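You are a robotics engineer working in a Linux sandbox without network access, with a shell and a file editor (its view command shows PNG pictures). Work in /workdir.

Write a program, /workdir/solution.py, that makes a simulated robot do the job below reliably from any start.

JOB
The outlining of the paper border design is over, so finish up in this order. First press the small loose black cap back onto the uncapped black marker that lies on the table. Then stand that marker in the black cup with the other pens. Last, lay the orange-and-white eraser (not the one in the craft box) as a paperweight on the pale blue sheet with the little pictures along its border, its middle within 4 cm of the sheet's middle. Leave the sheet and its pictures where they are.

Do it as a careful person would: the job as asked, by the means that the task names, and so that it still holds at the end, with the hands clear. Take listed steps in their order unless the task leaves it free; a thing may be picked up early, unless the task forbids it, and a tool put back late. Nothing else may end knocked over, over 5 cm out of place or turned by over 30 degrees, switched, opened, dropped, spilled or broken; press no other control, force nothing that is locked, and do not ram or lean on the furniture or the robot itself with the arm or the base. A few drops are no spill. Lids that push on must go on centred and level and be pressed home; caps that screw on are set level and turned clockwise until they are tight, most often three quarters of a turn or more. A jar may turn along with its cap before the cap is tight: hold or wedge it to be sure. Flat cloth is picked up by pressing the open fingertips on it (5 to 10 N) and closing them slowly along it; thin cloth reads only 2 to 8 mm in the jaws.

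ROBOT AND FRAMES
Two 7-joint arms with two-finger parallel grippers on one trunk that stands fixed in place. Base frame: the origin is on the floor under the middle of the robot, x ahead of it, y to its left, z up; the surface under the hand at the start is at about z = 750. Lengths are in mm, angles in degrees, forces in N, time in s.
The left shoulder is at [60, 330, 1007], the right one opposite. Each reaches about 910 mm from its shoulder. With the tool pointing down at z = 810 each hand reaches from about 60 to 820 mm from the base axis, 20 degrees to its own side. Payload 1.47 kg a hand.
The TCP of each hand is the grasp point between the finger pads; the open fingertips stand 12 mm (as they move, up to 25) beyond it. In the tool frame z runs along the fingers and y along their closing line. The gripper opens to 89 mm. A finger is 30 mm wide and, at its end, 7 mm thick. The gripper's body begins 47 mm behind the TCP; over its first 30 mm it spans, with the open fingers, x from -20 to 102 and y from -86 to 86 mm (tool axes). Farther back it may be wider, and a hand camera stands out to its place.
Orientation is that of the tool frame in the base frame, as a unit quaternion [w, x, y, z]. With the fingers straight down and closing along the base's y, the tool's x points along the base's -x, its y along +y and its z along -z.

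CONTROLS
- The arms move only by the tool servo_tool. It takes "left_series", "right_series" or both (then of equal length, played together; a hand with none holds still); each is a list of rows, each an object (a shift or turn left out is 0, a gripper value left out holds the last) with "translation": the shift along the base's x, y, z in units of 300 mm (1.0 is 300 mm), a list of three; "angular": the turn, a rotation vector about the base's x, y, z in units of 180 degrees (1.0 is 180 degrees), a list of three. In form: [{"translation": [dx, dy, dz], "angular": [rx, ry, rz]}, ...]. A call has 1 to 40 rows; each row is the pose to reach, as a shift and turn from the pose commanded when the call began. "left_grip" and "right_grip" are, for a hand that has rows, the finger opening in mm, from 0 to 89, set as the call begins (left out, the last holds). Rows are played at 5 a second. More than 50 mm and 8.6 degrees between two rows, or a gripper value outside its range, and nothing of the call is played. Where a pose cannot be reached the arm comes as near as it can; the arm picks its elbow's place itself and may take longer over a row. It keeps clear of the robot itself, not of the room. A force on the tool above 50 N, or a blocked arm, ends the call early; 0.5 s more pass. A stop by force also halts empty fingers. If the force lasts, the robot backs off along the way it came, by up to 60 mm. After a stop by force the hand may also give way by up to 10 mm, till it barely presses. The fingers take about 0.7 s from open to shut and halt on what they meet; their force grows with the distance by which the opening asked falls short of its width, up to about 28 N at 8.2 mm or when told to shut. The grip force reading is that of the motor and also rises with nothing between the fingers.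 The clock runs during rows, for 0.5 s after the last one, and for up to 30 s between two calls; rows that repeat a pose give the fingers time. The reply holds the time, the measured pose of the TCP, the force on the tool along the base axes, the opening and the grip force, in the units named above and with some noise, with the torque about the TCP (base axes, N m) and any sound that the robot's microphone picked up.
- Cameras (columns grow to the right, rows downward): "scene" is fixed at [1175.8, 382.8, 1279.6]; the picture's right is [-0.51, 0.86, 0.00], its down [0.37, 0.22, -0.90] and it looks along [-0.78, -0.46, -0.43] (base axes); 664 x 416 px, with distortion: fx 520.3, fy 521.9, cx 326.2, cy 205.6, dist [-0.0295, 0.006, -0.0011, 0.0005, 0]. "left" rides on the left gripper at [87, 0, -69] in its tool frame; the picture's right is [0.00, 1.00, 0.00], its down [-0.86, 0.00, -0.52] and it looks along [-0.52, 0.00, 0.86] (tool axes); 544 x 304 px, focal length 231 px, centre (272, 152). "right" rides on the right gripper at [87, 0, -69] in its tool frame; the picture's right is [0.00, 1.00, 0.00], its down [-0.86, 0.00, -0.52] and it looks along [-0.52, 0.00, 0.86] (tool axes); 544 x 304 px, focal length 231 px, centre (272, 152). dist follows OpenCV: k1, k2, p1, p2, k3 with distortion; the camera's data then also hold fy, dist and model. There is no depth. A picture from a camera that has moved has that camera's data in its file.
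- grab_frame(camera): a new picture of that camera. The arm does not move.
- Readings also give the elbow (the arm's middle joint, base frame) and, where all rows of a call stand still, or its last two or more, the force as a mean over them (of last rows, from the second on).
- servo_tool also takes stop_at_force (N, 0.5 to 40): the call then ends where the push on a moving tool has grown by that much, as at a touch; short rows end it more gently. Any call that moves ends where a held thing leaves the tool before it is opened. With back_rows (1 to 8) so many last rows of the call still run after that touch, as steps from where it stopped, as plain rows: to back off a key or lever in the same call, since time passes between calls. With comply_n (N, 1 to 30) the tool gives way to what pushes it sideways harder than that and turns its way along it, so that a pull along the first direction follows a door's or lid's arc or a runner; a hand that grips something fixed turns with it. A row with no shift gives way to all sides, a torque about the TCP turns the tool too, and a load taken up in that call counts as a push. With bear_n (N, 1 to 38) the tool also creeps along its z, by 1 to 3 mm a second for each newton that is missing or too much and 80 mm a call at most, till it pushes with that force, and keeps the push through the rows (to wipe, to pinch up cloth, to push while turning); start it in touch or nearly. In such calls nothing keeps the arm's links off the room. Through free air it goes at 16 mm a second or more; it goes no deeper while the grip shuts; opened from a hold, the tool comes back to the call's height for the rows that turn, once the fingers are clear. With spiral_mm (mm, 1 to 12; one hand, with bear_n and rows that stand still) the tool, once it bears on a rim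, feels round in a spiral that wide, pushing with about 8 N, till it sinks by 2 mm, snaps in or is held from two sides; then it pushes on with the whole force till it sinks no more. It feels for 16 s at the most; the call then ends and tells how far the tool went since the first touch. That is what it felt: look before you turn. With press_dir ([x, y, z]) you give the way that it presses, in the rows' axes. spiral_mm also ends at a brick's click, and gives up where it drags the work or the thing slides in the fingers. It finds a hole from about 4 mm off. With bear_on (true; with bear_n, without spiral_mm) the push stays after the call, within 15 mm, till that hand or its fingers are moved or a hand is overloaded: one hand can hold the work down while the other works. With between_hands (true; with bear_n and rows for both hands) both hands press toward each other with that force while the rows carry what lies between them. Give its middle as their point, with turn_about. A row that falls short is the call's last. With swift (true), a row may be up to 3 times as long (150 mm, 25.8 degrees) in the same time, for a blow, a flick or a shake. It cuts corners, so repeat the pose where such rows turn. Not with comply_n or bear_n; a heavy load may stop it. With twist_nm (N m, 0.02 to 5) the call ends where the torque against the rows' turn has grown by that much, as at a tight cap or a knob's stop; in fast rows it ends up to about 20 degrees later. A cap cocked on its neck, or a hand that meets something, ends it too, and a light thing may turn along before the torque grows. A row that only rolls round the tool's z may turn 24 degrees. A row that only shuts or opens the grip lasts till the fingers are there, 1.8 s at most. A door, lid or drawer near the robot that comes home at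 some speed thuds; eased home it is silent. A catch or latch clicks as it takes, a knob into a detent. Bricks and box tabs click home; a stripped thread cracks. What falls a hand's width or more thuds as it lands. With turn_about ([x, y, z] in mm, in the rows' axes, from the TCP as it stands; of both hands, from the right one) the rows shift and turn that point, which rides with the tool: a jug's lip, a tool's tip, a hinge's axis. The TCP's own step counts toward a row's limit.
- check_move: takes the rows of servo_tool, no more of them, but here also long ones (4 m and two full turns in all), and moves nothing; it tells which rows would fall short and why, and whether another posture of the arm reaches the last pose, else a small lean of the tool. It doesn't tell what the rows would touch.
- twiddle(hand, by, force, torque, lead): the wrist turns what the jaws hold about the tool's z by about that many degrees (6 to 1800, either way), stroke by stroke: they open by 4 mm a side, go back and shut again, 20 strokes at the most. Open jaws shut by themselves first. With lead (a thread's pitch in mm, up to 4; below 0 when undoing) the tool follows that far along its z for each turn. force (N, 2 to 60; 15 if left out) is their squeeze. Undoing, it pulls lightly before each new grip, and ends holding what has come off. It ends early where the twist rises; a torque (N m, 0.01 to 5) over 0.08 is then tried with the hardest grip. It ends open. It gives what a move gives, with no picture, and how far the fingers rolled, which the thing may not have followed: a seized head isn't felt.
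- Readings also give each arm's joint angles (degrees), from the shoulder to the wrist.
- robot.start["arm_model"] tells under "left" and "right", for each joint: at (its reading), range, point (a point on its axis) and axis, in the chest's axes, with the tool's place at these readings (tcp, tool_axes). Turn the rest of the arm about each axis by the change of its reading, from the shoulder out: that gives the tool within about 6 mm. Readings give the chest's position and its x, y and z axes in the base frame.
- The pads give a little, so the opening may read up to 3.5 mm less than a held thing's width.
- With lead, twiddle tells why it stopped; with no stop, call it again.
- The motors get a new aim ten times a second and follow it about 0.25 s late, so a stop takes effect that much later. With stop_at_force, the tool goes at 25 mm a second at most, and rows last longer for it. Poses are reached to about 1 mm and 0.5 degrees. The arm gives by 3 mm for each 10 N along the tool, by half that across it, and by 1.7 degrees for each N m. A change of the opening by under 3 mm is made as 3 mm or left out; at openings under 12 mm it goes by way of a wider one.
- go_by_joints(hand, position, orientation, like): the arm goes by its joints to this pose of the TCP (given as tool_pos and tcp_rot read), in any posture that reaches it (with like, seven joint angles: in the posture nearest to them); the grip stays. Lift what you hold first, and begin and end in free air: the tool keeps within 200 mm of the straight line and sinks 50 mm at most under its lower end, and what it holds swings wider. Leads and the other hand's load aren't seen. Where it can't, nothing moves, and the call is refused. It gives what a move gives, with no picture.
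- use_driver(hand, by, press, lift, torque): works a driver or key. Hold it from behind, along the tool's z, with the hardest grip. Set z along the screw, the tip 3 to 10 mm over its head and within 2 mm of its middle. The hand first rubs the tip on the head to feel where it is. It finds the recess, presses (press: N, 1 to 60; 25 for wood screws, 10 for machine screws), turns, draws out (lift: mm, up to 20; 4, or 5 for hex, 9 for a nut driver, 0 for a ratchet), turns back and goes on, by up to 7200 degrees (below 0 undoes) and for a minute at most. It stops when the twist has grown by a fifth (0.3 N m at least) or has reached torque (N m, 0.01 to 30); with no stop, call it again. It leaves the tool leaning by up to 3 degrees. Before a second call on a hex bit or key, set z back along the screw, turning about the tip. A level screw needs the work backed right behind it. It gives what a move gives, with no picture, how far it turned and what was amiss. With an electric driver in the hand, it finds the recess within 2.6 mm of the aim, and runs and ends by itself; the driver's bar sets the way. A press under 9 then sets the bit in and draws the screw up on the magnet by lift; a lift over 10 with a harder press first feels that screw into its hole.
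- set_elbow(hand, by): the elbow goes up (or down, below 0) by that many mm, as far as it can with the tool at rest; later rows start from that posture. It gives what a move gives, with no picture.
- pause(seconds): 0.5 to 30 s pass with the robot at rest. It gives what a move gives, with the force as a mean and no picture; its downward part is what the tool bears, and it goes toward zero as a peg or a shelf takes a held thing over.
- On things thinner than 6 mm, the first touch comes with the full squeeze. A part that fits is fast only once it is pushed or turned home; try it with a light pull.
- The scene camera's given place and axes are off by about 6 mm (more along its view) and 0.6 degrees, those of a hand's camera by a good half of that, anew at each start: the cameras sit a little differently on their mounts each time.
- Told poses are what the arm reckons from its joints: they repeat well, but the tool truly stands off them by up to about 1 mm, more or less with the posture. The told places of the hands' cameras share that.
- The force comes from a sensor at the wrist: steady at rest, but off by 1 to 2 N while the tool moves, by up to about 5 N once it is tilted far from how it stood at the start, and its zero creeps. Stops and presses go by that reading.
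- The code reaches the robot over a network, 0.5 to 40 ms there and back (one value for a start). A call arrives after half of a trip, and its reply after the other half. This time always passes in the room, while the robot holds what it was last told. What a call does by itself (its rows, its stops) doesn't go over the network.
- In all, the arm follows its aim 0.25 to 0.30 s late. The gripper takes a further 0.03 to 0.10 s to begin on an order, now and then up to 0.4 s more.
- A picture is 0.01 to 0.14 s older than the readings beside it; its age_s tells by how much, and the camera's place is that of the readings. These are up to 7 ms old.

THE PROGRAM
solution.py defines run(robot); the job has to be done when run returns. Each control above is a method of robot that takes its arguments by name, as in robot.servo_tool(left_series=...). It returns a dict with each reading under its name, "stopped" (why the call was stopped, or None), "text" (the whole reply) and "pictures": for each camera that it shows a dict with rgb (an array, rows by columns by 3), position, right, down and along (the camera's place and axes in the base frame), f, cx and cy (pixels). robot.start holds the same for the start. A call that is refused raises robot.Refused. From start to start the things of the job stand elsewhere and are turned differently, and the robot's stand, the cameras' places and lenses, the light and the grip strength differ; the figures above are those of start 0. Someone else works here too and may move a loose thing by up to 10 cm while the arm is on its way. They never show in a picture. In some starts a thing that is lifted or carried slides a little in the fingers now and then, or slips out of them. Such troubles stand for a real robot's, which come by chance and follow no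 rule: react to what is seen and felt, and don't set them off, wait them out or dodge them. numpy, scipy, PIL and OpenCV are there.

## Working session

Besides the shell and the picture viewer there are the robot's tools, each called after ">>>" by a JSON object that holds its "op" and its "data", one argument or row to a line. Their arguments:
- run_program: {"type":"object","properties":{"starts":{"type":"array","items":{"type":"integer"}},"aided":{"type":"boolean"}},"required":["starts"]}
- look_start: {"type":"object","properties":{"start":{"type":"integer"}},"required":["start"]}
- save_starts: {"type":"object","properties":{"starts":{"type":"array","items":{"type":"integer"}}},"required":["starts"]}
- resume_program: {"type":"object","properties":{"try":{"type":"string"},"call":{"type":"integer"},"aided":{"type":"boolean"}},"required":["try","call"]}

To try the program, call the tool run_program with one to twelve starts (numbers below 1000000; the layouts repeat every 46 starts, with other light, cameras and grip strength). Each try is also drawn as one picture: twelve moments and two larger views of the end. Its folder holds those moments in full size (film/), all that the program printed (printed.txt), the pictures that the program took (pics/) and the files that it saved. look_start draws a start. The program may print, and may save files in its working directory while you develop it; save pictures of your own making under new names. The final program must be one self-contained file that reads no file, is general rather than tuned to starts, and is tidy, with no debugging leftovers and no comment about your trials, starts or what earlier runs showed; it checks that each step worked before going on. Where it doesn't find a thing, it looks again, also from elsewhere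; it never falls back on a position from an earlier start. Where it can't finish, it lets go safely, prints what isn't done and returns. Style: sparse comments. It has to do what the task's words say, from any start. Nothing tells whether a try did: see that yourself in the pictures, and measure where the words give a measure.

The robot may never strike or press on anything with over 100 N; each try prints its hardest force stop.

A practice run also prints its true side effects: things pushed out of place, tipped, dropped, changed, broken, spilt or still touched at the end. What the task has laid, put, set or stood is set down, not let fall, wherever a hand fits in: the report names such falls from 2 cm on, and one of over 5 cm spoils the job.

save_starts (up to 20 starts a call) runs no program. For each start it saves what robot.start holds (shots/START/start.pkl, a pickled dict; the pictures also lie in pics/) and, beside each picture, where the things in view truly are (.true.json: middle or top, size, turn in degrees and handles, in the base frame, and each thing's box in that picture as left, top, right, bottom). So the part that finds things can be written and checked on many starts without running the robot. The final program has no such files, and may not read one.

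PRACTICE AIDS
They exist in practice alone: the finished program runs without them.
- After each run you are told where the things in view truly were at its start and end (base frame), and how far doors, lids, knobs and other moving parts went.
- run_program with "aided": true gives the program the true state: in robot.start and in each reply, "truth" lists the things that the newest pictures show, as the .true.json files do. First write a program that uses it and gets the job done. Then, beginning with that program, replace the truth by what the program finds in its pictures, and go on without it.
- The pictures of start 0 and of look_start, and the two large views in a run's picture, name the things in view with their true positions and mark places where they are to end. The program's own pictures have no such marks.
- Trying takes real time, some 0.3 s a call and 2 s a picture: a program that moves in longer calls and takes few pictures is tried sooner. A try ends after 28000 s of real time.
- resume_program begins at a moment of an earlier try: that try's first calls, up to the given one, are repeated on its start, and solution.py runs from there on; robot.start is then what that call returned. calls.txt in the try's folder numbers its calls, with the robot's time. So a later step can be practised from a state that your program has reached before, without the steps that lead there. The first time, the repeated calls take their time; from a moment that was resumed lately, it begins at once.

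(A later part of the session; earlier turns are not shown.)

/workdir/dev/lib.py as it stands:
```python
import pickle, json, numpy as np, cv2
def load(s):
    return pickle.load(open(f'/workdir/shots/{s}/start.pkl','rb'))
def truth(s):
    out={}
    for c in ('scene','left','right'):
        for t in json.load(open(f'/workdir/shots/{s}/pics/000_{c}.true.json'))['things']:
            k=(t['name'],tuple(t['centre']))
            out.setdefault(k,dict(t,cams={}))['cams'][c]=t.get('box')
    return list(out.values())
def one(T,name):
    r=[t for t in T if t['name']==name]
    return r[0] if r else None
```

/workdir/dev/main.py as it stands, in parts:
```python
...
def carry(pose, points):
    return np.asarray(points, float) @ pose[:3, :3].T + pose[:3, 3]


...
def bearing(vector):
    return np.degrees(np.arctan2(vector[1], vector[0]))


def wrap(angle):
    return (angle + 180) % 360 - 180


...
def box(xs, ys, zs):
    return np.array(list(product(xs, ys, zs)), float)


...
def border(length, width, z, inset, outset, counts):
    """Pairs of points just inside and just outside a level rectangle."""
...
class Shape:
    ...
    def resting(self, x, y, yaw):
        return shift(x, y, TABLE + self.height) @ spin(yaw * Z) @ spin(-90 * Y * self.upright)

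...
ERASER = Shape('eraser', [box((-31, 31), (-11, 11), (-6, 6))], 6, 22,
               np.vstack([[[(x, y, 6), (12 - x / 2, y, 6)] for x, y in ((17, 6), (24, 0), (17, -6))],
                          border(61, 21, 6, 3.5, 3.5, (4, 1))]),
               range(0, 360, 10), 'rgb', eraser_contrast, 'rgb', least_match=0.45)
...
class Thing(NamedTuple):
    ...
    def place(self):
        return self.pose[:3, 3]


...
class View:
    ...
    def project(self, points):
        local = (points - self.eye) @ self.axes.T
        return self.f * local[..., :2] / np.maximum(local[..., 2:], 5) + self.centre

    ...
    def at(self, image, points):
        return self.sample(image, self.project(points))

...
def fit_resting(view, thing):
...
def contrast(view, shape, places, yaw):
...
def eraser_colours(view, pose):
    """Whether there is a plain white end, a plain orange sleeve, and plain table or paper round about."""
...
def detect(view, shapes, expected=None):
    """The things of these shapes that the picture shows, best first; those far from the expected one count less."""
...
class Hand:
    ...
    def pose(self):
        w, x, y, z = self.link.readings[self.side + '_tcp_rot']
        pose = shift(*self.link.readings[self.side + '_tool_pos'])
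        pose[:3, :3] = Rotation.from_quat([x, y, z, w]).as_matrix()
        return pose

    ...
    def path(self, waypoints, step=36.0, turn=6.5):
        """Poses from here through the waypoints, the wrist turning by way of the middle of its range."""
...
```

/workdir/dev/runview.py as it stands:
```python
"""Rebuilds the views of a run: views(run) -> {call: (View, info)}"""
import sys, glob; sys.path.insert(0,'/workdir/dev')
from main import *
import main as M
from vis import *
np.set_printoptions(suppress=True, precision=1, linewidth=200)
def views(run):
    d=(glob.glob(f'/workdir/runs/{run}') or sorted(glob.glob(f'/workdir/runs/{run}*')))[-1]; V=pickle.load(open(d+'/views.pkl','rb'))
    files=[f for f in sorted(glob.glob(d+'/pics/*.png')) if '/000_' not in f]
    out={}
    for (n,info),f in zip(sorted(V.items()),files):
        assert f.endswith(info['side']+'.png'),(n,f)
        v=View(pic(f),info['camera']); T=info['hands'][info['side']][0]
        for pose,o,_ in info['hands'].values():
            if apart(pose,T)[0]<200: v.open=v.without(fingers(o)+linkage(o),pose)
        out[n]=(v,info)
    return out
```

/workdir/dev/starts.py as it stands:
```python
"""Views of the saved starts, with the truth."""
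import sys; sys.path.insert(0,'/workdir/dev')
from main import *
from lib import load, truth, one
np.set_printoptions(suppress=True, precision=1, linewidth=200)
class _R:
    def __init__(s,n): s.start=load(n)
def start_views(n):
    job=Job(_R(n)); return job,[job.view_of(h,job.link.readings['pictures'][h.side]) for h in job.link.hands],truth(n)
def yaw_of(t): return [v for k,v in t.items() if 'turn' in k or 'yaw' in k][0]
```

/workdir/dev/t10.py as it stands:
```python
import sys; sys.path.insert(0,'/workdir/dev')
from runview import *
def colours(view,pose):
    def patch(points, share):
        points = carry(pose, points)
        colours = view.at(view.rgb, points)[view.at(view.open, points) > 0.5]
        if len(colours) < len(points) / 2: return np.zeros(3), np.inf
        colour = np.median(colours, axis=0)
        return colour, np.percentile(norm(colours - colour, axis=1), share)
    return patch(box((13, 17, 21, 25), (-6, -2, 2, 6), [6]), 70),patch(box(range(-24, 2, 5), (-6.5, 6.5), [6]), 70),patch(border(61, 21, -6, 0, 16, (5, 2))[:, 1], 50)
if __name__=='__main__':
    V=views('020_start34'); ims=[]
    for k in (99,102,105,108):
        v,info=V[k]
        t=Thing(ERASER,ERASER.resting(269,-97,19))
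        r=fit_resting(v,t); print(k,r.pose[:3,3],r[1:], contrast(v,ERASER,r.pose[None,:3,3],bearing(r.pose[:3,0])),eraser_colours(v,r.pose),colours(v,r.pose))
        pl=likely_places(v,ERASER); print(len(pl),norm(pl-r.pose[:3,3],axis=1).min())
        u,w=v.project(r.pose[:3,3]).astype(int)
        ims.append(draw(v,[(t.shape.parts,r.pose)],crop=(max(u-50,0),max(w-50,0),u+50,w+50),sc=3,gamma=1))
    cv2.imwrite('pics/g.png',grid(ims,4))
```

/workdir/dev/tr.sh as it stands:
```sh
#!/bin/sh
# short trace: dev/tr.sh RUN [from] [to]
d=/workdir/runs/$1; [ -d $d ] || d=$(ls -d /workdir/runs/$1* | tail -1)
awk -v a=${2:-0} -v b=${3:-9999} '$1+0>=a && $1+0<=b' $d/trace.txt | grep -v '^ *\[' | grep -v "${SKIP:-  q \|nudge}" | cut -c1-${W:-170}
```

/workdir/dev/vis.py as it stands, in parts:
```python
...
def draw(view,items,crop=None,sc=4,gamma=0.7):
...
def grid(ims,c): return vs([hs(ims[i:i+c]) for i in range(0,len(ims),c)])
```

>>> {"op": "run_program", "data": {
  "starts": [33,34,7,28,20,25]
}}

```text
start 33: the program ran to its end; ended at 501 s after 353 calls; force stops 0; side effects: none; picture: runs/023_start33/film.png
truly, at the start (base frame, mm): permanent marker middle [387.0, 180.0, 756.0], turned 90.0 degrees; pen cup middle [482.0, 8.0, 796.0], turned 13.0 degrees; eraser middle [665.0, -170.0, 756.0], turned 126.0 degrees; border sheet middle [787.0, -155.0, 750.0], its own corners [[904.0, -287.0, 750.0], [886.0, -9.0, 750.0], [670.0, -23.0, 750.0], [689.0, -302.0, 750.0]], 100% lying open; felt pen cap middle [464.0, 46.0, 894.0], turned -169.0 degrees; felt pen cap middle [449.0, 32.0, 886.0], turned -118.0 degrees; whiteboard marker cap middle [464.0, 6.0, 871.0], turned -49.0 degrees; paint marker cap middle [474.0, -8.0, 864.0],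 turned 47.0 degrees; felt pen cap middle [482.0, 49.0, 888.0], turned 142.0 degrees; gel pen cap middle [501.0, 43.0, 882.0], turned 95.0 degrees; highlighter cap middle [493.0, -4.0, 848.0], turned 162.0 degrees; ballpoint pen cap middle [514.0, 32.0, 876.0], turned 50.0 degrees; whiteboard marker middle [464.0, 6.0, 818.0], turned -49.0 degrees; paint marker middle [474.0, -8.0, 815.0], turned 47.0 degrees; felt pen middle [456.0, 26.0, 826.0], turned -118.0 degrees; pencil middle [516.0, 14.0, 840.0], turned 2.0 degrees
truly, at the end (base frame, mm): permanent marker middle [483.0, 15.0, 821.0], turned 86.0 degrees; pen cup middle [482.0, 8.0, 796.0], turned 13.0 degrees; eraser middle [679.0, -165.0, 756.0], turned 133.0 degrees; border sheet middle [787.0, -155.0, 750.0], its own corners [[904.0, -288.0, 750.0], [886.0, -9.0, 750.0], [670.0, -23.0, 750.0], [688.0, -302.0, 750.0]], 100% lying open; lined note slip middle [525.0, 555.0, 750.0], its own corners [[557.0, 489.0, 750.0], [568.0, 615.0, 750.0], [492.0, 622.0, 750.0], [481.0, 495.0, 750.0]], 100% lying open; rubber roller middle [534.0, 334.0, 762.0], turned 98.0 degrees; paper burnisher middle [615.0, 500.0, 753.0], turned 102.0 degrees; rubber stamp middle [510.0, 685.0, 789.0], turned 105.0 degrees; camera cut-out middle [634.0, 365.0, 750.0], its own corners [[642.0, 344.0, 750.0], [651.0, 381.0, 751.0], [629.0, 386.0, 751.0], [620.0, 349.0, 750.0]], 100% lying open; plant cut-out middle [649.0, 315.0, 750.0], its own corners [[670.0, 316.0, 750.0], [666.0, 327.0, 750.0], [633.0, 324.0, 751.0], [641.0, 298.0, 750.0]], 100% lying open; whiteboard marker cap middle [464.0, 6.0, 871.0], turned -49.0 degrees; clock cut-out middle [701.0, 377.0, 750.0], its own corners [[711.0, 360.0, 750.0], [719.0, 382.0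, 751.0], [691.0, 393.0, 751.0], [684.0, 368.0, 750.0]], 100% lying open
truly, parts that move: roller drum turns from 0 (shut) to 360 (open) degrees: 0.6 at the start, 0.6 to 0.6 on the way, 0.6 at the end; box latch turns from 0 (shut) to 128 (open) degrees: 128 at the start, 128 to 128 on the way, 128 at the end; binder clip jaw turns from 0 (shut) to 35 (open) degrees: -0 at the start, -0 to -0 on the way, -0 at the end; binder clip jaw turns from 0 (shut) to 35 (open) degrees: -0 at the start, -0 to -0 on the way, -0 at the end; binder clip jaw turns from 0 (shut) to 35 (open) degrees: -0 at the start, -0 to -0 on the way, -0 at the end; binder clip jaw turns from 0 (shut) to 35 (open) degrees: -0 at the start, -0 to -0 on the way, -0 at the end; binder clip jaw turns from 0 (shut) to 35 (open) degrees: -0 at the start, -0 to -0 on the way, -0 at the end; glue stick wheel turns from 0 (shut) to 2880 (open) degrees: -0 at the start, -0 to -0 on the way, -0 at the end
Trying again: the fingers did not get round the marker.
Trying again: the eraser slipped out of the fingers.
Stopping: the eraser is nowhere to be seen.
Not done: lay the eraser on the sheet.
cpu 99 calls 353

start 34: the program ran to its end; ended at 205 s after 128 calls; force stops 0; side effects: none; picture: runs/023_start34/film.png
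truly, at the start (base frame, mm): permanent marker middle [387.0, 180.0, 756.0], turned 90.0 degrees; pen cup middle [506.0, 88.0, 796.0], turned -85.0 degrees; eraser middle [269.0, -97.0, 756.0], turned 19.0 degrees; border sheet middle [787.0, -156.0, 750.0], its own corners [[904.0, -288.0, 750.0], [886.0, -9.0, 750.0], [670.0, -24.0, 750.0], [688.0, -302.0, 750.0]], 100% lying open; whiteboard marker cap middle [506.0, 106.0, 871.0], turned -146.0 degrees; paint marker cap middle [491.0, 98.0, 864.0], turned -50.0 degrees; felt pen cap middle [534.0, 117.0, 886.0], turned 145.0 degrees; felt pen cap middle [546.0, 101.0, 894.0], turned 94.0 degrees; felt pen cap middle [547.0, 83.0, 888.0], turned 45.0 degrees; highlighter cap middle [493.0, 79.0, 848.0], turned 65.0 degrees; gel pen cap middle [538.0, 64.0, 882.0], turned -3.0 degrees; ballpoint pen cap middle [525.0, 53.0, 876.0], turned -47.0 degrees; pencil middle [508.0, 54.0, 840.0], turned -95.0 degrees; paint marker middle [491.0, 98.0, 815.0], turned -50.0 degrees; whiteboard marker middle [506.0, 106.0, 818.0], turned -146.0 degrees; felt pen middle [527.0, 111.0, 826.0], turned 145.0 degrees
truly, at the end (base frame, mm): permanent marker middle [511.0, 85.0, 821.0], turned 44.0 degrees; pen cup middle [506.0, 88.0, 796.0], turned -85.0 degrees; eraser middle [786.0, -156.0, 756.0], turned -165.0 degrees; border sheet middle [787.0, -156.0, 750.0], its own corners [[904.0, -288.0, 750.0], [886.0, -10.0, 750.0], [670.0, -24.0, 750.0], [688.0, -302.0, 750.0]], 100% lying open; roller drum middle [525.0, 400.0, 766.0], turned to 0.6 degrees (shut 0.0, open 360.0); rubber roller middle [534.0, 334.0, 762.0], turned 98.0 degrees; felt pen cap middle [534.0, 117.0, 886.0], turned 145.0 degrees; whiteboard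 marker cap middle [506.0, 106.0, 871.0], turned -146.0 degrees; felt pen cap middle [546.0, 101.0, 894.0], turned 94.0 degrees; camera cut-out middle [634.0, 365.0, 750.0], its own corners [[642.0, 343.0, 750.0], [651.0, 380.0, 751.0], [629.0, 386.0, 751.0], [620.0, 349.0, 750.0]], 100% lying open; paint marker cap middle [491.0, 98.0, 864.0], turned -50.0 degrees; permanent marker cap middle [511.0, 85.0, 877.0], turned 151.0 degrees; felt pen cap middle [547.0, 83.0, 888.0], turned 45.0 degrees; plant cut-out middle [649.0, 315.0, 750.0], its own corners [[670.0, 316.0, 750.0], [666.0, 327.0, 750.0], [633.0, 323.0, 751.0], [641.0, 298.0, 750.0]], 100% lying open; felt pen middle [527.0, 111.0, 826.0], turned 145.0 degrees; highlighter cap middle [493.0, 79.0, 848.0], turned 65.0 degrees
truly, parts that move: roller drum turns from 0 (shut) to 360 (open) degrees: 0.6 at the start, 0.6 to 0.6 on the way, 0.6 at the end; box latch turns from 0 (shut) to 128 (open) degrees: 128 at the start, 128 to 128 on the way, 128 at the end; binder clip jaw turns from 0 (shut) to 35 (open) degrees: -0 at the start, -0 to -0 on the way, -0 at the end; binder clip jaw turns from 0 (shut) to 35 (open) degrees: -0 at the start, -0 to -0 on the way, -0 at the end; binder clip jaw turns from 0 (shut) to 35 (open) degrees: -0 at the start, -0 to -0 on the way, -0 at the end; binder clip jaw turns from 0 (shut) to 35 (open) degrees: -0 at the start, -0 to -0 on the way, -0 at the end
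Done.
cpu 25 calls 128

start 7: the program ran to its end; ended at 221 s after 155 calls; force stops 0; side effects: none; picture: runs/023_start7/film.png
truly, at the start (base frame, mm): permanent marker middle [437.0, 180.0, 756.0], turned 90.0 degrees; pen cup middle [595.0, -218.0, 796.0], turned 72.0 degrees; eraser middle [388.0, -132.0, 756.0], turned 96.0 degrees; border sheet middle [837.0, -155.0, 750.0], its own corners [[954.0, -287.0, 750.0], [936.0, -9.0, 750.0], [720.0, -23.0, 750.0], [739.0, -302.0, 750.0]], 100% lying open; felt pen cap middle [553.0, -215.0, 894.0], turned -109.0 degrees; felt pen cap middle [559.0, -197.0, 888.0], turned -159.0 degrees; felt pen cap middle [558.0, -234.0, 886.0], turned -59.0 degrees; gel pen cap middle [575.0, -183.0, 882.0], turned 154.0 degrees; ballpoint pen cap middle [591.0, -178.0, 876.0], turned 109.0 degrees; whiteboard marker cap middle [588.0, -234.0, 871.0], turned 10.0 degrees; paint marker cap middle [605.0, -233.0, 864.0], turned 106.0 degrees; felt pen middle [563.0, -216.0, 830.0], turned -109.0 degrees; highlighter cap middle [611.0, -214.0, 848.0], turned -139.0 degrees; felt pen middle [567.0, -201.0, 827.0], turned -159.0 degrees; felt pen middle [566.0, -231.0, 826.0], turned -59.0 degrees; gel pen middle [579.0, -190.0, 824.0], turned 154.0 degrees
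truly, at the end (base frame, mm): permanent marker middle [593.0, -213.0, 821.0], turned 8.0 degrees; pen cup middle [595.0, -218.0, 796.0], turned 72.0 degrees; eraser middle [839.0, -156.0, 756.0], turned -15.0 degrees; border sheet middle [837.0, -155.0, 750.0], its own corners [[954.0, -287.0, 750.0], [935.0, -9.0, 750.0], [720.0, -23.0, 750.0], [739.0, -302.0, 750.0]], 100% lying open; felt pen cap middle [558.0, -234.0, 886.0], turned -58.0 degrees; felt pen cap middle [553.0, -214.0, 894.0], turned -109.0 degrees; whiteboard marker cap middle [588.0, -234.0, 871.0], turned 10.0 degrees; felt pen cap middle [559.0, -197.0, 888.0], turned -159.0 degrees; permanent marker cap middle [593.0, -213.0, 877.0], turned 80.0 degrees; paint marker cap middle [605.0, -233.0, 864.0], turned 106.0 degrees; gel pen cap middle [575.0, -183.0, 882.0], turned 154.0 degrees; roller drum middle [575.0, 400.0, 766.0], turned to 0.6 degrees (shut 0.0, open 360.0); felt pen middle [566.0, -231.0, 826.0], turned -58.0 degrees; felt pen middle [563.0, -215.0, 830.0], turned -109.0 degrees; ballpoint pen cap middle [591.0, -178.0, 876.0], turned 109.0 degrees; highlighter cap middle [611.0, -214.0, 848.0], turned -139.0 degrees
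truly, parts that move: roller drum turns from 0 (shut) to 360 (open) degrees: 0.6 at the start, 0.6 to 0.6 on the way, 0.6 at the end; box latch turns from 0 (shut) to 128 (open) degrees: 128 at the start, 128 to 128 on the way, 128 at the end; binder clip jaw turns from 0 (shut) to 35 (open) degrees: -0 at the start, -0 to -0 on the way, -0 at the end; binder clip jaw turns from 0 (shut) to 35 (open) degrees: -0 at the start, -0 to -0 on the way, -0 at the end; binder clip jaw turns from 0 (shut) to 35 (open) degrees: -0 at the start, -0 to -0 on the way, -0 at the end; binder clip jaw turns from 0 (shut) to 35 (open) degrees: -0 at the start, -0 to -0 on the way, -0 at the end
Done.
cpu 23 calls 155

start 28: the program ran to its end; ended at 246 s after 172 calls; force stops 0; side effects: none; picture: runs/023_start28/film.png
truly, at the start (base frame, mm): permanent marker middle [387.0, 230.0, 756.0], turned 90.0 degrees; pen cup middle [507.0, -195.0, 796.0], turned 48.0 degrees; eraser middle [264.0, -123.0, 756.0], turned -64.0 degrees; border sheet middle [787.0, -106.0, 750.0], its own corners [[904.0, -238.0, 750.0], [886.0, 41.0, 750.0], [670.0, 26.0, 750.0], [688.0, -252.0, 750.0]], 100% lying open; felt pen cap middle [470.0, -175.0, 894.0], turned -134.0 degrees; felt pen cap middle [467.0, -194.0, 886.0], turned -83.0 degrees; felt pen cap middle [483.0, -161.0, 888.0], turned 177.0 degrees; gel pen cap middle [503.0, -155.0, 882.0], turned 129.0 degrees; whiteboard marker cap middle [494.0, -207.0, 871.0], turned -14.0 degrees; ballpoint pen cap middle [520.0, -157.0, 876.0], turned 85.0 degrees; paint marker cap middle [510.0, -213.0, 864.0], turned 82.0 degrees; highlighter cap middle [523.0, -199.0, 848.0], turned -163.0 degrees; felt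 pen middle [479.0, -180.0, 830.0], turned -134.0 degrees; felt pen middle [475.0, -195.0, 826.0], turned -83.0 degrees; felt pen middle [489.0, -169.0, 827.0], turned 177.0 degrees; pencil middle [531.0, -171.0, 840.0], turned 37.0 degrees
truly, at the end (base frame, mm): permanent marker middle [505.0, -188.0, 821.0], turned 17.0 degrees; pen cup middle [507.0, -195.0, 796.0], turned 48.0 degrees; eraser middle [787.0, -104.0, 756.0], turned -165.0 degrees; border sheet middle [787.0, -106.0, 750.0], its own corners [[905.0, -238.0, 750.0], [886.0, 40.0, 750.0], [670.0, 25.0, 750.0], [689.0, -253.0, 750.0]], 100% lying open; felt pen cap middle [467.0, -194.0, 886.0], turned -83.0 degrees; whiteboard marker cap middle [494.0, -207.0, 871.0], turned -14.0 degrees; paint marker cap middle [510.0, -213.0, 864.0], turned 82.0 degrees; felt pen cap middle [470.0, -175.0, 894.0], turned -134.0 degrees; permanent marker cap middle [505.0, -188.0, 877.0], turned 68.0 degrees; felt pen cap middle [483.0, -161.0, 888.0], turned 177.0 degrees; roller drum middle [525.0, 450.0, 766.0], turned to 0.6 degrees (shut 0.0, open 360.0); highlighter cap middle [523.0, -199.0, 848.0], turned -163.0 degrees; rubber roller middle [534.0, 384.0, 762.0], turned 98.0 degrees; gel pen cap middle [503.0, -155.0, 882.0], turned 129.0 degrees; felt pen middle [475.0, -195.0, 826.0], turned -83.0 degrees; ballpoint pen cap middle [520.0, -157.0, 876.0], turned 85.0 degrees
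truly, parts that move: box latch turns from 0 (shut) to 128 (open) degrees: 128 at the start, 128 to 128 on the way, 128 at the end; binder clip jaw turns from 0 (shut) to 35 (open) degrees: -0 at the start, -0 to -0 on the way, -0 at the end; binder clip jaw turns from 0 (shut) to 35 (open) degrees: -0 at the start, -0 to -0 on the way, -0 at the end; binder clip jaw turns from 0 (shut) to 35 (open) degrees: -0 at the start, -0 to -0 on the way, -0 at the end; binder clip jaw turns from 0 (shut) to 35 (open) degrees: -0 at the start, -0 to -0 on the way, -0 at the end; binder clip jaw turns from 0 (shut) to 35 (open) degrees: -0 at the start, -0 to -0 on the way, -0 at the end; binder clip jaw turns from 0 (shut) to 35 (open) degrees: -0 at the start, -0 to -0 on the way, -0 at the end; binder clip jaw turns from 0 (shut) to 35 (open) degrees: -0 at the start, -0 to -0 on the way, -0 at the end
Done.
cpu 27 calls 172

start 20: the program ran to its end; ended at 343 s after 227 calls; force stops 0; side effects: none; picture: runs/023_start20/film.png
truly, at the start (base frame, mm): permanent marker middle [387.0, 230.0, 756.0], turned 90.0 degrees; pen cup middle [622.0, 21.0, 796.0], turned -117.0 degrees; eraser middle [514.0, 35.0, 756.0], turned -107.0 degrees; border sheet middle [787.0, -106.0, 750.0], its own corners [[904.0, -238.0, 750.0], [886.0, 41.0, 750.0], [670.0, 26.0, 750.0], [688.0, -252.0, 750.0]], 100% lying open; ballpoint pen cap middle [619.0, -19.0, 876.0], turned -80.0 degrees; gel pen cap middle [637.0, -16.0, 882.0], turned -35.0 degrees; paint marker cap middle [614.0, 37.0, 864.0], turned -83.0 degrees; felt pen cap middle [654.0, -5.0, 888.0], turned 12.0 degrees; highlighter cap middle [606.0, 20.0, 848.0], turned 32.0 degrees;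 permanent marker cap middle [400.0, 50.0, 767.0], turned 90.0 degrees; pencil middle [605.0, -9.0, 840.0], turned -128.0 degrees; whiteboard marker cap middle [631.0, 36.0, 871.0], turned -179.0 degrees; felt pen cap middle [663.0, 11.0, 894.0], turned 62.0 degrees; rubber roller middle [534.0, 384.0, 762.0], turned 98.0 degrees; felt pen cap middle [661.0, 31.0, 886.0], turned 112.0 degrees; ballpoint pen middle [620.0, -11.0, 821.0], turned -80.0 degrees
truly, at the end (base frame, mm): permanent marker middle [625.0, 17.0, 821.0], turned -80.0 degrees; pen cup middle [622.0, 21.0, 796.0], turned -117.0 degrees; eraser middle [787.0, -104.0, 756.0], turned -30.0 degrees; border sheet middle [787.0, -106.0, 750.0], its own corners [[905.0, -237.0, 750.0], [884.0, 41.0, 750.0], [669.0, 25.0, 750.0], [689.0, -253.0, 750.0]], 100% lying open; roller drum middle [525.0, 450.0, 766.0], turned to 0.6 degrees (shut 0.0, open 360.0); rubber roller middle [534.0, 384.0, 762.0], turned 98.0 degrees; camera cut-out middle [634.0, 415.0, 750.0], its own corners [[642.0, 393.0, 750.0], [651.0, 430.0, 751.0], [629.0, 436.0, 751.0], [620.0, 399.0, 750.0]], 100% lying open; plant cut-out middle [649.0, 365.0, 750.0], its own corners [[670.0, 366.0, 750.0], [666.0, 377.0, 750.0], [633.0, 373.0, 751.0], [641.0, 348.0, 750.0]], 100% lying open; envelope cut-out middle [635.0, 304.0, 750.0], its own corners [[648.0, 277.0, 750.0], [655.0, 328.0, 751.0], [622.0, 333.0, 751.0], [615.0, 281.0, 750.0]], 100% lying open; lined note slip middle [525.0, 605.0, 750.0], its own corners [[557.0, 538.0, 750.0], [568.0, 665.0, 750.0], [493.0, 672.0, 750.0], [482.0, 545.0, 750.0]], 100% lying open; paper burnisher middle [615.0, 550.0, 753.0], turned 102.0 degrees; lamp cut-out middle [626.0, 224.0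, 750.0], its own corners [[636.0, 197.0, 750.0], [639.0, 229.0, 750.0], [608.0, 236.0, 750.0], [621.0, 200.0, 750.0]], 100% lying open; clock cut-out middle [701.0, 427.0, 750.0], its own corners [[712.0, 410.0, 750.0], [719.0, 431.0, 751.0], [691.0, 442.0, 751.0], [685.0, 417.0, 750.0]], 100% lying open; shoe cut-out middle [715.0, 371.0, 750.0], its own corners [[730.0, 358.0, 750.0], [713.0, 395.0, 751.0], [703.0, 361.0, 750.0], [711.0, 349.0, 750.0]], 100% lying open; rubber stamp middle [510.0, 735.0, 789.0], turned 105.0 degrees; cap cut-out middle [759.0, 406.0, 750.0], its own corners [[768.0, 389.0, 750.0], [766.0, 429.0, 751.0], [746.0, 402.0, 750.0], [752.0, 391.0, 750.0]], 100% lying open
truly, parts that move: roller drum turns from 0 (shut) to 360 (open) degrees: 0.6 at the start, 0.6 to 0.6 on the way, 0.6 at the end; box latch turns from 0 (shut) to 128 (open) degrees: 128 at the start, 128 to 128 on the way, 128 at the end; binder clip jaw turns from 0 (shut) to 35 (open) degrees: -0 at the start, -0 to -0 on the way, -0 at the end
Trying again: the marker slipped out of the fingers.
Trying again: the cap slipped out of the fingers.
Trying again: the cap slipped out of the fingers.
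Trying again: the cap had to be moved to a better place first.
Done.
cpu 40 calls 227

start 25: the program ran to its end; ended at 436 s after 261 calls; force stops 0; side effects: none; picture: runs/023_start25/film.png
truly, at the start (base frame, mm): permanent marker middle [387.0, 230.0, 756.0], turned 90.0 degrees; pen cup middle [637.0, -159.0, 796.0], turned 134.0 degrees; eraser middle [463.0, 77.0, 756.0], turned -61.0 degrees; border sheet middle [787.0, -106.0, 750.0], its own corners [[904.0, -238.0, 750.0], [886.0, 41.0, 750.0], [670.0, 26.0, 750.0], [688.0, -252.0, 750.0]], 100% lying open; permanent marker cap middle [400.0, 50.0, 767.0], turned 90.0 degrees; felt pen cap middle [602.0, -180.0, 888.0], turned -97.0 degrees; gel pen cap middle [597.0, -161.0, 882.0], turned -145.0 degrees; felt pen cap middle [614.0, -194.0, 894.0], turned -48.0 degrees; ballpoint pen cap middle [600.0, -144.0, 876.0], turned 171.0 degrees; felt pen cap middle [634.0, -199.0, 886.0], turned 3.0 degrees; rubber roller middle [534.0, 384.0, 762.0], turned 98.0 degrees; lamp cut-out middle [626.0, 224.0, 750.0], its own corners [[636.0, 197.0, 750.0], [639.0, 229.0, 750.0], [608.0, 236.0, 750.0], [621.0, 200.0, 750.0]], 100% lying open; whiteboard marker cap middle [648.0, -173.0, 871.0], turned 72.0 degrees; pencil middle [614.0, -133.0, 840.0], turned 123.0 degrees; paint marker cap middle [655.0, -157.0, 864.0], turned 168.0 degrees; highlighter cap middle [642.0, -143.0, 848.0], turned -77.0 degrees
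truly, at the end (base frame, mm): permanent marker middle [630.0, -161.0, 821.0], turned -78.0 degrees; pen cup middle [637.0, -159.0, 796.0], turned 134.0 degrees; eraser middle [787.0, -105.0, 756.0], turned 180.0 degrees; border sheet middle [787.0, -106.0, 750.0], its own corners [[904.0, -238.0, 750.0], [885.0, 41.0, 750.0], [670.0, 26.0, 750.0], [689.0, -252.0, 750.0]], 100% lying open; roller drum middle [525.0, 450.0, 766.0], turned to 0.6 degrees (shut 0.0, open 360.0); rubber roller middle [534.0, 384.0, 762.0], turned 98.0 degrees; felt pen cap middle [614.0, -194.0, 894.0], turned -48.0 degrees; felt pen cap middle [602.0, -180.0, 888.0], turned -97.0 degrees; felt pen cap middle [633.0, -199.0, 886.0], turned 3.0 degrees; gel pen cap middle [597.0, -161.0, 882.0], turned -145.0 degrees; ballpoint pen cap middle [600.0, -144.0, 876.0], turned 171.0 degrees; permanent marker cap middle [630.0, -161.0, 877.0], turned -51.0 degrees; camera cut-out middle [634.0, 415.0, 750.0], its own corners [[642.0, 393.0, 750.0], [651.0, 430.0, 751.0], [629.0, 436.0, 751.0], [620.0, 399.0, 750.0]], 100% lying open; whiteboard marker cap middle [648.0, -173.0, 871.0], turned 72.0 degrees; felt pen middle [620.0, -186.0, 830.0], turned -48.0 degrees; plant cut-out middle [649.0, 365.0, 750.0], its own corners [[670.0, 366.0, 750.0], [666.0, 377.0, 750.0], [633.0, 373.0, 751.0], [641.0, 348.0, 750.0]], 100% lying open
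truly, parts that move: roller drum turns from 0 (shut) to 360 (open) degrees: 0.6 at the start, 0.6 to 0.6 on the way, 0.6 at the end; binder clip jaw turns from 0 (shut) to 35 (open) degrees: -0 at the start, -0 to -0 on the way, -0 at the end; binder clip jaw turns from 0 (shut) to 35 (open) degrees: -0 at the start, -0 to -0 on the way, -0 at the end; binder clip jaw turns from 0 (shut) to 35 (open) degrees: -0 at the start, -0 to -0 on the way, -0 at the end; box latch turns from 0 (shut) to 128 (open) degrees: 128 at the start, 128 to 128 on the way, 128 at the end
Trying again: the marker slipped out of the fingers.
Trying again: the cap slipped out of the fingers.
Trying again: the cap had to be moved to a better place first.
Trying again: the marker has shifted too far in the fingers.
Trying again: the cap slipped out of the fingers.
Trying again: the cap had to be moved to a better place first.
Done.
cpu 65 calls 261
```

```bash
cd /workdir && SKIP='nudge\|  q \|feel' W=150 sh dev/tr.sh 023_start33 125 185 | grep -A26 "take right <ERASER" | head -40; python3 - <<'E'
import sys; sys.path.insert(0,'dev')
from t10 import *
V=views('023_start33'); ims=[]
ks=[k for k in V if k>=155]
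t=Thing(ERASER,ERASER.resting(679,-165,133))
for k in ks:
    v,info=V[k]
    r=fit_resting(v,t)
    if r.seen<.9 or len(ims)>=8: continue
    print(k,r.pose[:3,3],np.round(r[1:],2).tolist(), contrast(v,ERASER,r.pose[None,:3,3],bearing(r.pose[:3,0])),eraser_colours(v,r.pose),[(a.round().tolist(),round(b)) for a,b in colours(v,r.pose)])
    u,w=v.project(r.pose[:3,3]).astype(int)
    ims.append(draw(v,[(t.shape.parts,r.pose)],crop=(max(u-45,0),max(w-45,0),u+45,w+45),sc=3,gamma=1))
cv2.imwrite('pics/g.png',grid(ims,4))
E
```

```text
155 [ 661.9 -165.7  756. ] [1.0, 0.68, 0.22] [1.] False [([254.0, 250.0, 236.0], 6), ([254.0, 142.0, 45.0], 4), ([215.0, 129.0, 65.0], 48)]
179 [ 671.5 -163.8  756. ] [1.0, 0.32, 0.22] [0.2] False [([241.0, 232.0, 216.0], 8), ([196.0, 131.0, 60.0], 132), ([188.0, 115.0, 55.0], 93)]
182 [ 669.  -165.6  756. ] [1.0, 0.43, 0.38] [0.9] False [([255.0, 253.0, 237.0], 5), ([215.0, 124.0, 50.0], 47), ([205.0, 123.0, 61.0], 85)]
185 [ 665.9 -167.7  756. ] [1.0, 0.87, 0.81] [1.] True [([241.0, 234.0, 222.0], 4), ([242.0, 138.0, 50.0], 4), ([194.0, 117.0, 58.0], 42)]
188 [ 666.6 -168.6  756. ] [1.0, 0.9, 0.73] [1.] True [([233.0, 227.0, 218.0], 4), ([234.0, 157.0, 90.0], 4), ([194.0, 122.0, 62.0], 34)]
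191 [ 665.9 -166.5  756. ] [1.0, 0.71, 0.24] [1.] False [([255.0, 254.0, 254.0], 4), ([254.0, 156.0, 56.0], 5), ([229.0, 138.0, 68.0], 46)]
194 [ 664.1 -166.3  756. ] [1.0, 0.7, 0.11] [0.9] True [([255.0, 254.0, 250.0], 3), ([254.0, 158.0, 61.0], 3), ([224.0, 138.0, 69.0], 41)]
213 [ 669.  -164.4  756. ] [1.0, 0.4, 0.36] [0.9] False [([254.0, 250.0, 236.0], 4), ([211.0, 137.0, 58.0], 128), ([214.0, 134.0, 60.0], 72)]
```

View /workdir/pics/g.png

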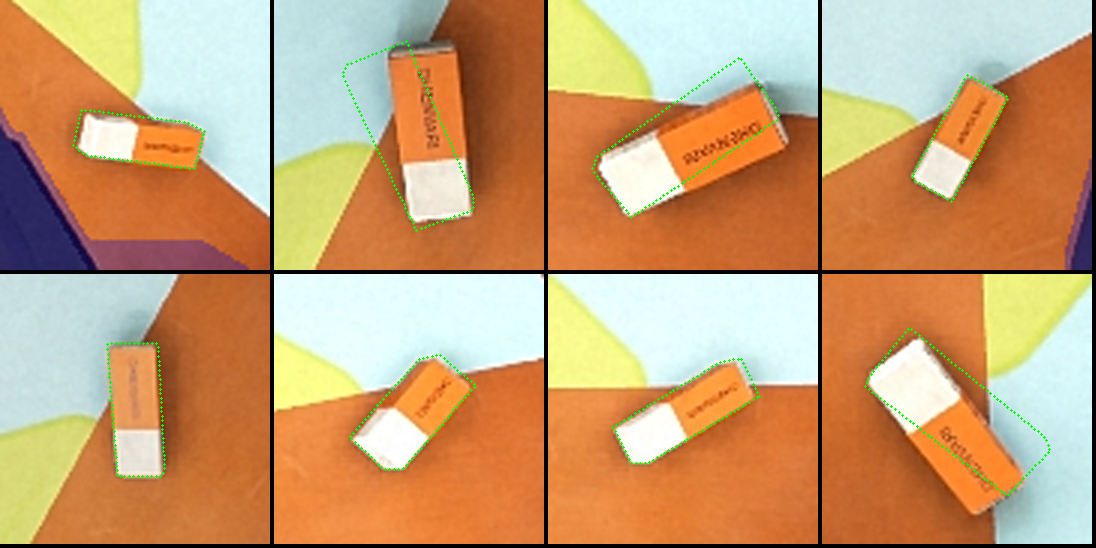

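```bash
cd /workdir && SKIP='nudge\|  q \|feel' W=150 sh dev/tr.sh 023_start33 150 235 | grep -v "travel.*89 = True"; cat dev/t7.py
```

```text
152   spot view152 eraser = ()
155   spot view155 eraser = (<ERASER [ 663.  -168.4  756. ] y125>)
158   spot view158 eraser = ()
161   spot view161 eraser = ()
165   spot view165 eraser = ()
165 > park left array(23, 4)
168   travel left [[ 350.  460. 1100.] h24 l0] = True
171   spot view171 eraser = ()
171 > park left array(23, 4)
173   travel left [[ 430.  460. 1100.] h19 l0] = True
176   spot view176 eraser = ()
179   spot view179 eraser = ()
182   spot view182 eraser = ()
185   spot view185 eraser = (<ERASER [ 665.8 -167.7  756. ] y127> <ERASER [ 665.9 -167.7  756. ] y127>)
188   spot view188 eraser = (<ERASER [ 666.6 -168.6  756. ] y126>)
191   spot view191 eraser = ()
194   spot view194 eraser = (<ERASER [ 664.1 -166.3  756. ] y125> <ERASER [ 663.5 -165.4  756. ] y125>)
197   spot view197 eraser = ()
200   spot view200 eraser = ()
203   spot view203 eraser = ()
206   spot view206 eraser = ()
209   spot view209 eraser = ()
213   spot view213 eraser = (<ERASER [ 664.8 -168.6  756. ] y125>)
215   travel right [[ 653.4 -152.5  842.3] h-55 l22] 44.0 ([[ 665.3 -169.3  781.3] h-55 l22]) = True
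216   spot view216 eraser = (<ERASER [ 666.  -169.3  756. ] y126> <ERASER [ 666.  -169.3  756. ] y126>)
216 > take right <ERASER [ 666.  -169.3  756. ] y126> <G c2.0 [[ 666.5 -170.1  781.3] h-54 l22] w22.000000000000007>
223 > put_down right ((4.2 [[ 763.  -170.1  756. ] h0 l0]) (4.2 [[ 763.  -170.1  756. ] h15 l0]) +1078)
226   stopped: stopped in row 6 (right hand): the held thing left the tool; the commanded pose is now the measured one None
226 !! travel the eraser slipped out of the fingers
226 > locate right sheet
229   spot view229 sheet = (<SHEET [ 786.7 -154.4  750. ] y4> <SHEET [ 786.  -142.3  750. ] y3> +1)
229 > locate right eraser
232   spot view232 eraser = ()
235   spot view235 eraser = ()
import sys,time,re; sys.path.insert(0,'dev')
from starts import *
from runview import views, draw, grid, glob
def feats(v,t):
    r=fit_resting(v,t); P=t.pose
    end=v.at(v.rgb,carry(P,box((13,17,21,26),(-7,-3,3,7),[6]))); sl=v.at(v.rgb,carry(P,box((-26,-20,-14,-8,-2,4),(-7,7),[6])))
    ar=carry(P,border(61,21,-6,0,16,(5,2))[:,1]); ar=v.at(v.rgb,ar[v.at(v.open,ar)>.5]); m=lambda a:np.median(a,axis=0); sp=lambda a:np.percentile(norm(a-m(a),axis=1),80)
    return [norm(P[:3,3]-v.eye),r.match*100,r.weakest*100,*m(end),*m(sl),*m(ar),sp(end),sp(sl),sp(ar)]
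def crop(v,t):
    u,w=v.project(t.place).astype(int); s=int(60*v.f/norm(t.place-v.eye))+2
    im=np.pad(v.rgb[:,:,::-1],((99,99),(99,99),(0,0)))[w+99-s:w+99+s,u+99-s:u+99+s]
    return cv2.resize(im.astype(np.uint8),(110,110),interpolation=cv2.INTER_CUBIC)
def f(n):
    out=[]
    if isinstance(n,int):
        job,vs_,T=start_views(n); e=one(T,'eraser'); good=lambda t: e is not None and norm(t.place[:2]-e['centre'][:2])<15
    else:
        vs_=[v for v,_ in views(n).values()]; good=lambda t: None
    for v in vs_:
        seen=[]
        for t in detect(v,[ERASER]):
            if any(norm(t.place-s)<8 for s in seen): continue
            seen.append(t.place); out.append((n,good(t),t.place,feats(v,t),crop(v,t)))
    return out
if __name__=='__main__':
    from multiprocessing import Pool
    import pickle
    R=sum(Pool(2).map(f,list(range(60))+['018_start3','018_start5','015_start2','015_start1'],1),[]); pickle.dump(R,open('dev/t7.pkl','wb'))
    bad=[r for r in R if r[1] is False]; unk=[r for r in R if r[1] is None]; print(len(R),len(bad),len(unk))
    cv2.imwrite('pics/g.png',grid([r[4] for r in bad[:48]+unk[:72]],12))
```

```bash
cd /workdir && cat > dev/t12.py <<'E'
"""Collects eraser candidates as rectified patches."""
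import sys,re,os; sys.path.insert(0,'/workdir/dev')
from starts import *
from runview import views, glob
import main as M, pickle
M.eraser_colours=lambda v,p: True
G=box(np.arange(-55,56),np.arange(-35,36),[6])
def f(n):
    out=[]
    if isinstance(n,int):
        job,vs_,T=start_views(n); good=[one(T,'eraser')['centre'][:2]]; vs_=dict(enumerate(vs_))
    else:
        try: vs_={k:v for k,(v,_) in views(n).items()}
        except Exception: return []
        tr=open(f'/workdir/runs/{n}/trace.txt').read(); s=int(n.split('start')[1])%46
        good=[one(truth(s),'eraser')['centre'][:2]]+[[float(x) for x in m.split()[:2]] for m in re.findall(r'take \w+ <ERASER \[([^\]]*)\]',tr)]
        good+=[[float(x) for x in m.split()[:2]] for m in re.findall(r'eraser = \(<ERASER \[([^\]]*)\]',tr)[-1:]]+[[679,-165]]*(n=='023_start33')
        ks=[int(k) for k in re.findall(r'spot view(\d+)',tr)]; vs_={k:v for k,v in vs_.items() if k in ks}
    for k,v in vs_.items():
        seen=[]
        for t in M.detect(v,[ERASER]):
            if any(norm(t.place-s)<6 and abs(wrap(y-bearing(t.pose[:3,0])))<10 for s,y in seen): continue
            seen.append((t.place,bearing(t.pose[:3,0]))); P=carry(t.pose,G); r=fit_resting(v,t)
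            out.append(dict(run=n,k=k,off=min(norm(t.place[:2]-g) for g in good),place=t.place,dist=norm(t.place-v.eye),match=r.match,weakest=r.weakest,seen=r.seen,
                rgb=v.at(v.rgb,P).reshape(111,71,3).astype(np.uint8),open=v.at(v.open,P).reshape(111,71)>.5))
    return out
if __name__=='__main__':
    from multiprocessing import Pool
    runs=[os.path.basename(d) for d in sorted(glob.glob('/workdir/runs/0[12]*')) if os.path.exists(d+'/views.pkl') and os.path.exists(d+'/trace.txt') and os.path.basename(d)>='012']
    R=sum(Pool(2).map(f,runs+list(range(60)),1),[]); pickle.dump(R,open('/workdir/dev/t12.pkl','wb')); print(len(R),sum(r['off']<10 for r in R))
E
time python3 dev/t12.py
```

```text
3357 449
real	6m10.804s
user	12m2.009s
sys	0m5.914s
```

```bash
cd /workdir && cat > dev/t13.py <<'E'
import pickle,numpy as np,cv2,sys; sys.path.insert(0,'/workdir/dev')
from numpy.linalg import norm
from vis import grid
from main import box,border,ramp
np.set_printoptions(suppress=True,precision=2,linewidth=200)
R=pickle.load(open('/workdir/dev/t12.pkl','rb'))
def get(r,pts):
    i=np.round(pts[:,0]).astype(int)+55; j=np.round(pts[:,1]).astype(int)+35
    return r['rgb'][i,j].astype(float),r['open'][i,j]
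def feats(r):
    def patch(pts,share):
        c,o=get(r,pts); c=c[o]
        if len(c)<len(pts)/2: return np.ones(3),999
        m=np.median(c,0); return m,np.percentile(norm(c-m,axis=1),share)
    e,es=patch(box((13,17,21,25),(-6,-2,2,6),[6]),70); s,ss=patch(box(range(-24,2,5),(-6.5,6.5),[6]),70)
    a,as_=patch(border(61,21,-6,0,16,(5,2))[:,1],50)
    old=max(es,ss,as_-12)<33 and e[2]>max(.82*e[0],s[2]+15) and abs(e[0]-s[0])<28 and s[0]>max(a[0]-25,150)
    side=[np.median(norm(get(r,box(range(-24,2,5),[y],[6]))[0]-s,axis=1)) for y in (-15,15)]
    eside=[np.median(norm(get(r,box((13,17,21,25),[y],[6]))[0]-e,axis=1)) for y in (-16,16)]+[np.median(norm(get(r,box([36],(-6,-2,2,6),[6]))[0]-e,axis=1))]
    return dict(old=old,es=es,ss=ss,as_=as_,ew=e[2]/e[0],eg=e[1]/e[0],dr=e[0]-s[0],db=e[2]-s[2],sr=s[0],sg=s[1]/s[0],sb=s[2]/s[0],ar=s[0]-a[0],side=min(side),eside=min(eside),eside2=sorted(eside)[1],match=r['match'],weakest=r['weakest'],dist=r['dist'],off=r['off'])
F=[feats(r) for r in R]; D={k:np.array([f[k] for f in F]) for k in F[0]}
def show(mask,n=96):
    ims=[cv2.resize(R[i]['rgb'][:,:,::-1],None,fx=.9,fy=.9) for i in np.nonzero(mask)[0][:n]]
    cv2.imwrite('/workdir/pics/g.png',grid(ims,18))
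T=D['off']<7; N=D['off']>25; C=D['dist']<330
if __name__=='__main__':
    print(T.sum(),(T&C).sum(),N.sum(),(N&C).sum(),'old',(T&D['old']).sum(),(T&C&D['old']).sum(),(N&D['old']).sum(),(N&C&D['old']).sum())
    for k in D:
        if k!='old': print(k,'true close',np.percentile(D[k][T&C],[0,2,10,50,90,98,100]),'far',np.percentile(D[k][T&~C],[2,10,90,98]),'false',np.percentile(D[k][N],[10,50,90]))
    show(T&~D['old'])
E
python3 dev/t13.py
```

```text
433 182 2833 188 old 378 165 59 11
es true close [ 0.81  1.07  1.22  2.45  6.5  12.33 84.21] far [ 1.    1.41  6.08 22.8 ] false [  7.56  45.13 100.72]
ss true close [  2.24   2.67   3.5    7.85  16.86 100.21 999.  ] far [  2.17   2.69  10.75 116.2 ] false [ 21.11  69.42 134.41]
as_ true close [ 3.6   4.06  5.06 12.49 30.69 63.64 85.92] far [ 5.56  7.19 36.69 85.72] false [ 15.02  63.16 120.12]
ew true close [0.3  0.56 0.91 0.99 1.01 1.02 1.04] far [0.34 0.91 1.01 1.04] false [0.49 0.86 1.38]
eg true close [0.66 0.83 0.97 1.   1.01 1.02 1.03] far [0.67 0.97 1.01 1.04] false [0.67 0.95 1.37]
dr true close [-18.    -6.69  -2.     0.     1.5    7.19 254.  ] far [-7.  -2.5  2.  13. ] false [-66.   2.  64.]
db true close [-161.5   -55.62   65.6   131.5   173.95  196.14  253.5 ] far [-139.   54.  186.  198.] false [-34.9  39.5 130.4]
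sr true close [  1.   221.   233.   250.25 254.   255.   255.  ] far [220.  232.5 255.  255. ] false [106. 197. 245.]
sg true close [0.49 0.5  0.55 0.77 0.95 1.   1.01] far [0.53 0.57 0.94 0.99] false [0.61 0.85 1.04]
sb true close [0.13 0.14 0.22 0.44 0.74 0.94 1.  ] far [0.16 0.2  0.75 0.89] false [0.31 0.61 0.97]
ar true close [-254.     -1.69    0.     10.5    48.95   53.69   75.5 ] far [-7.   0.  45.5 56. ] false [-82.5  -8.   52.5]
side true close [ 24.11  31.9   55.15  99.24 152.55 183.28 223.77] far [ 17.52  48.78 122.73 160.54] false [ 20.24  66.62 130.95]
eside true close [  1.83  20.9   37.2  141.58 214.36 237.67 256.61] far [  4.42  43.09 226.6  239.5 ] false [ 10.43  56.93 126.34]
eside2 true close [ 26.52  38.26  51.61 183.32 226.23 266.35 437.64] far [ 86.81 142.9  245.74 256.12] false [ 40.66  98.33 194.13]
match true close [0.63 0.69 0.73 0.83 0.92 0.96 0.97] far [0.63 0.75 0.96 0.97] false [0.46 0.54 0.69]
weakest true close [0.   0.   0.01 0.62 0.89 0.92 0.96] far [0.   0.14 0.93 0.95] false [0.   0.29 0.47]
dist true close [128.98 167.11 184.97 240.4  323.78 324.7  325.3 ] far [349.61 361.79 566.56 621.78] false [350.42 538.83 732.6 ]
off true close [0.02 0.03 0.15 0.89 2.41 4.84 6.09] far [0.37 0.89 4.64 5.91] false [126.48 288.08 556.5 ]
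```

View /workdir/pics/g.png

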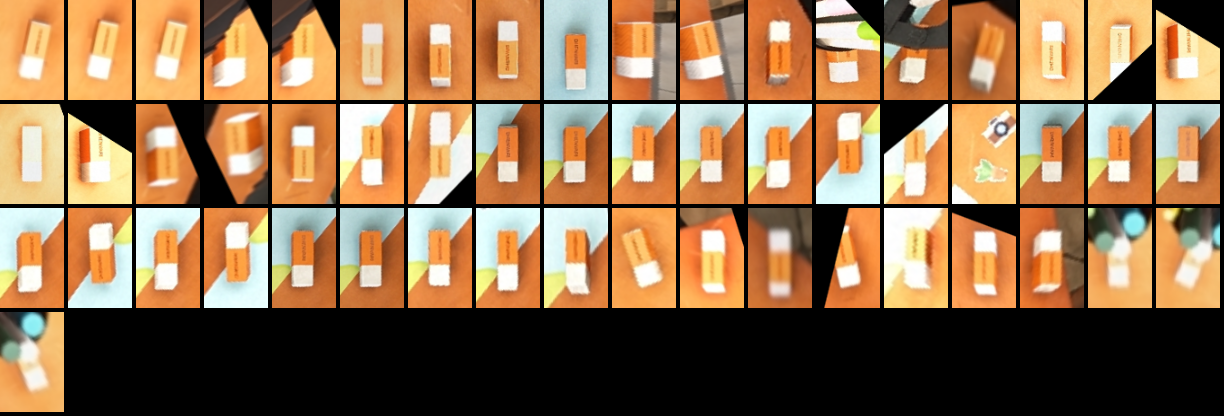

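```bash
cd /workdir && python3 - <<'E'
import sys; sys.path.insert(0,'dev')
from t13 import *
def groups(mask): return len({(R[i]['run'],R[i]['k']) for i in np.nonzero(mask)[0]})
print('views with true',groups(T),groups(T&C),'old',groups(T&D['old']),groups(T&C&D['old']))
for es,ss,dr,m,side in ((20,28,16,.55,0),(16,24,14,.58,0),(16,24,14,.6,20),(25,33,20,.6,20),(25,33,20,.5,20)):
    ok=(D['es']<es)&(D['ss']<ss)&(abs(D['dr'])<dr)&(D['match']>m)&(D['ew']>.82)&(D['db']>15)&(D['sr']>150)&(D['ar']>-15)&(D['side']>side)
    print((es,ss,dr,m,side),'true',groups(T&ok),groups(T&C&ok),'false',(N&ok).sum(),(N&C&ok).sum())
ok=(D['es']<20)&(D['ss']<28)&(abs(D['dr'])<16)&(D['match']>.55)&(D['ew']>.82)&(D['db']>15)&(D['sr']>150)
print((N&ok).sum(),(N&C&ok).sum())
for i in np.nonzero(N&ok)[0]: print(R[i]['run'],R[i]['k'],R[i]['place'][:2].round(),{k:round(float(F[i][k]),2) for k in ('es','ss','dr','ar','side','eside','match','dist')})
show(N&ok)
E
```

```text
views with true 409 175 old 378 165
(20, 28, 16, 0.55, 0) true 395 169 false 14 3
(16, 24, 14, 0.58, 0) true 395 169 false 10 0
(16, 24, 14, 0.6, 20) true 395 169 false 9 0
(25, 33, 20, 0.6, 20) true 398 172 false 17 0
(25, 33, 20, 0.5, 20) true 398 172 false 21 0
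15 3
012_start0 21 [322. -15.] {'es': 1.41, 'ss': 7.11, 'dr': 5.0, 'ar': -1.0, 'side': 6.81, 'eside': 139.57, 'match': 0.57, 'dist': 253.66}
012_start0 460 [742.  61.] {'es': 6.0, 'ss': 27.44, 'dr': 6.5, 'ar': 12.0, 'side': 61.09, 'eside': 11.03, 'match': 0.78, 'dist': 491.92}
012_start0 658 [741.  61.] {'es': 7.87, 'ss': 23.48, 'dr': 8.0, 'ar': 11.5, 'side': 24.42, 'eside': 6.15, 'match': 0.67, 'dist': 492.23}
014_start0 21 [323. -15.] {'es': 1.21, 'ss': 8.68, 'dr': 5.0, 'ar': -4.0, 'side': 7.52, 'eside': 144.24, 'match': 0.57, 'dist': 253.37}
015_start0 21 [322. -15.] {'es': 1.41, 'ss': 8.42, 'dr': 4.0, 'ar': -3.0, 'side': 7.62, 'eside': 140.61, 'match': 0.57, 'dist': 253.58}
018_start1 75 [577.  29.] {'es': 2.24, 'ss': 4.48, 'dr': -4.0, 'ar': 15.5, 'side': 47.2, 'eside': 39.99, 'match': 0.76, 'dist': 349.74}
018_start1 97 [578.  27.] {'es': 3.11, 'ss': 3.35, 'dr': -2.0, 'ar': 13.5, 'side': 51.44, 'eside': 23.48, 'match': 0.77, 'dist': 350.42}
018_start1 119 [577.  30.] {'es': 3.04, 'ss': 3.67, 'dr': -2.5, 'ar': 15.0, 'side': 49.71, 'eside': 44.13, 'match': 0.78, 'dist': 348.88}
018_start1 141 [576.  29.] {'es': 2.82, 'ss': 3.0, 'dr': -1.0, 'ar': 12.5, 'side': 48.75, 'eside': 40.64, 'match': 0.77, 'dist': 349.96}
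018_start1 163 [578.  27.] {'es': 3.2, 'ss': 3.27, 'dr': -2.0, 'ar': 12.0, 'side': 50.29, 'eside': 21.25, 'match': 0.78, 'dist': 349.76}
018_start1 185 [577.  27.] {'es': 3.97, 'ss': 3.39, 'dr': -1.0, 'ar': 27.0, 'side': 50.64, 'eside': 22.44, 'match': 0.78, 'dist': 349.48}
019_start14 111 [ 762. -233.] {'es': 15.02, 'ss': 23.7, 'dr': -9.5, 'ar': 3.0, 'side': 22.77, 'eside': 23.26, 'match': 0.65, 'dist': 505.15}
11 0 [ 397. -215.] {'es': 3.08, 'ss': 9.54, 'dr': 11.5, 'ar': 6.0, 'side': 8.85, 'eside': 75.06, 'match': 0.61, 'dist': 525.63}
43 1 [719.  68.] {'es': 13.23, 'ss': 16.86, 'dr': 3.0, 'ar': -3.0, 'side': 30.48, 'eside': 27.18, 'match': 0.69, 'dist': 607.14}
56 0 [726.  74.] {'es': 5.29, 'ss': 22.58, 'dr': 14.0, 'ar': -21.0, 'side': 49.92, 'eside': 3.03, 'match': 0.69, 'dist': 642.19}
```

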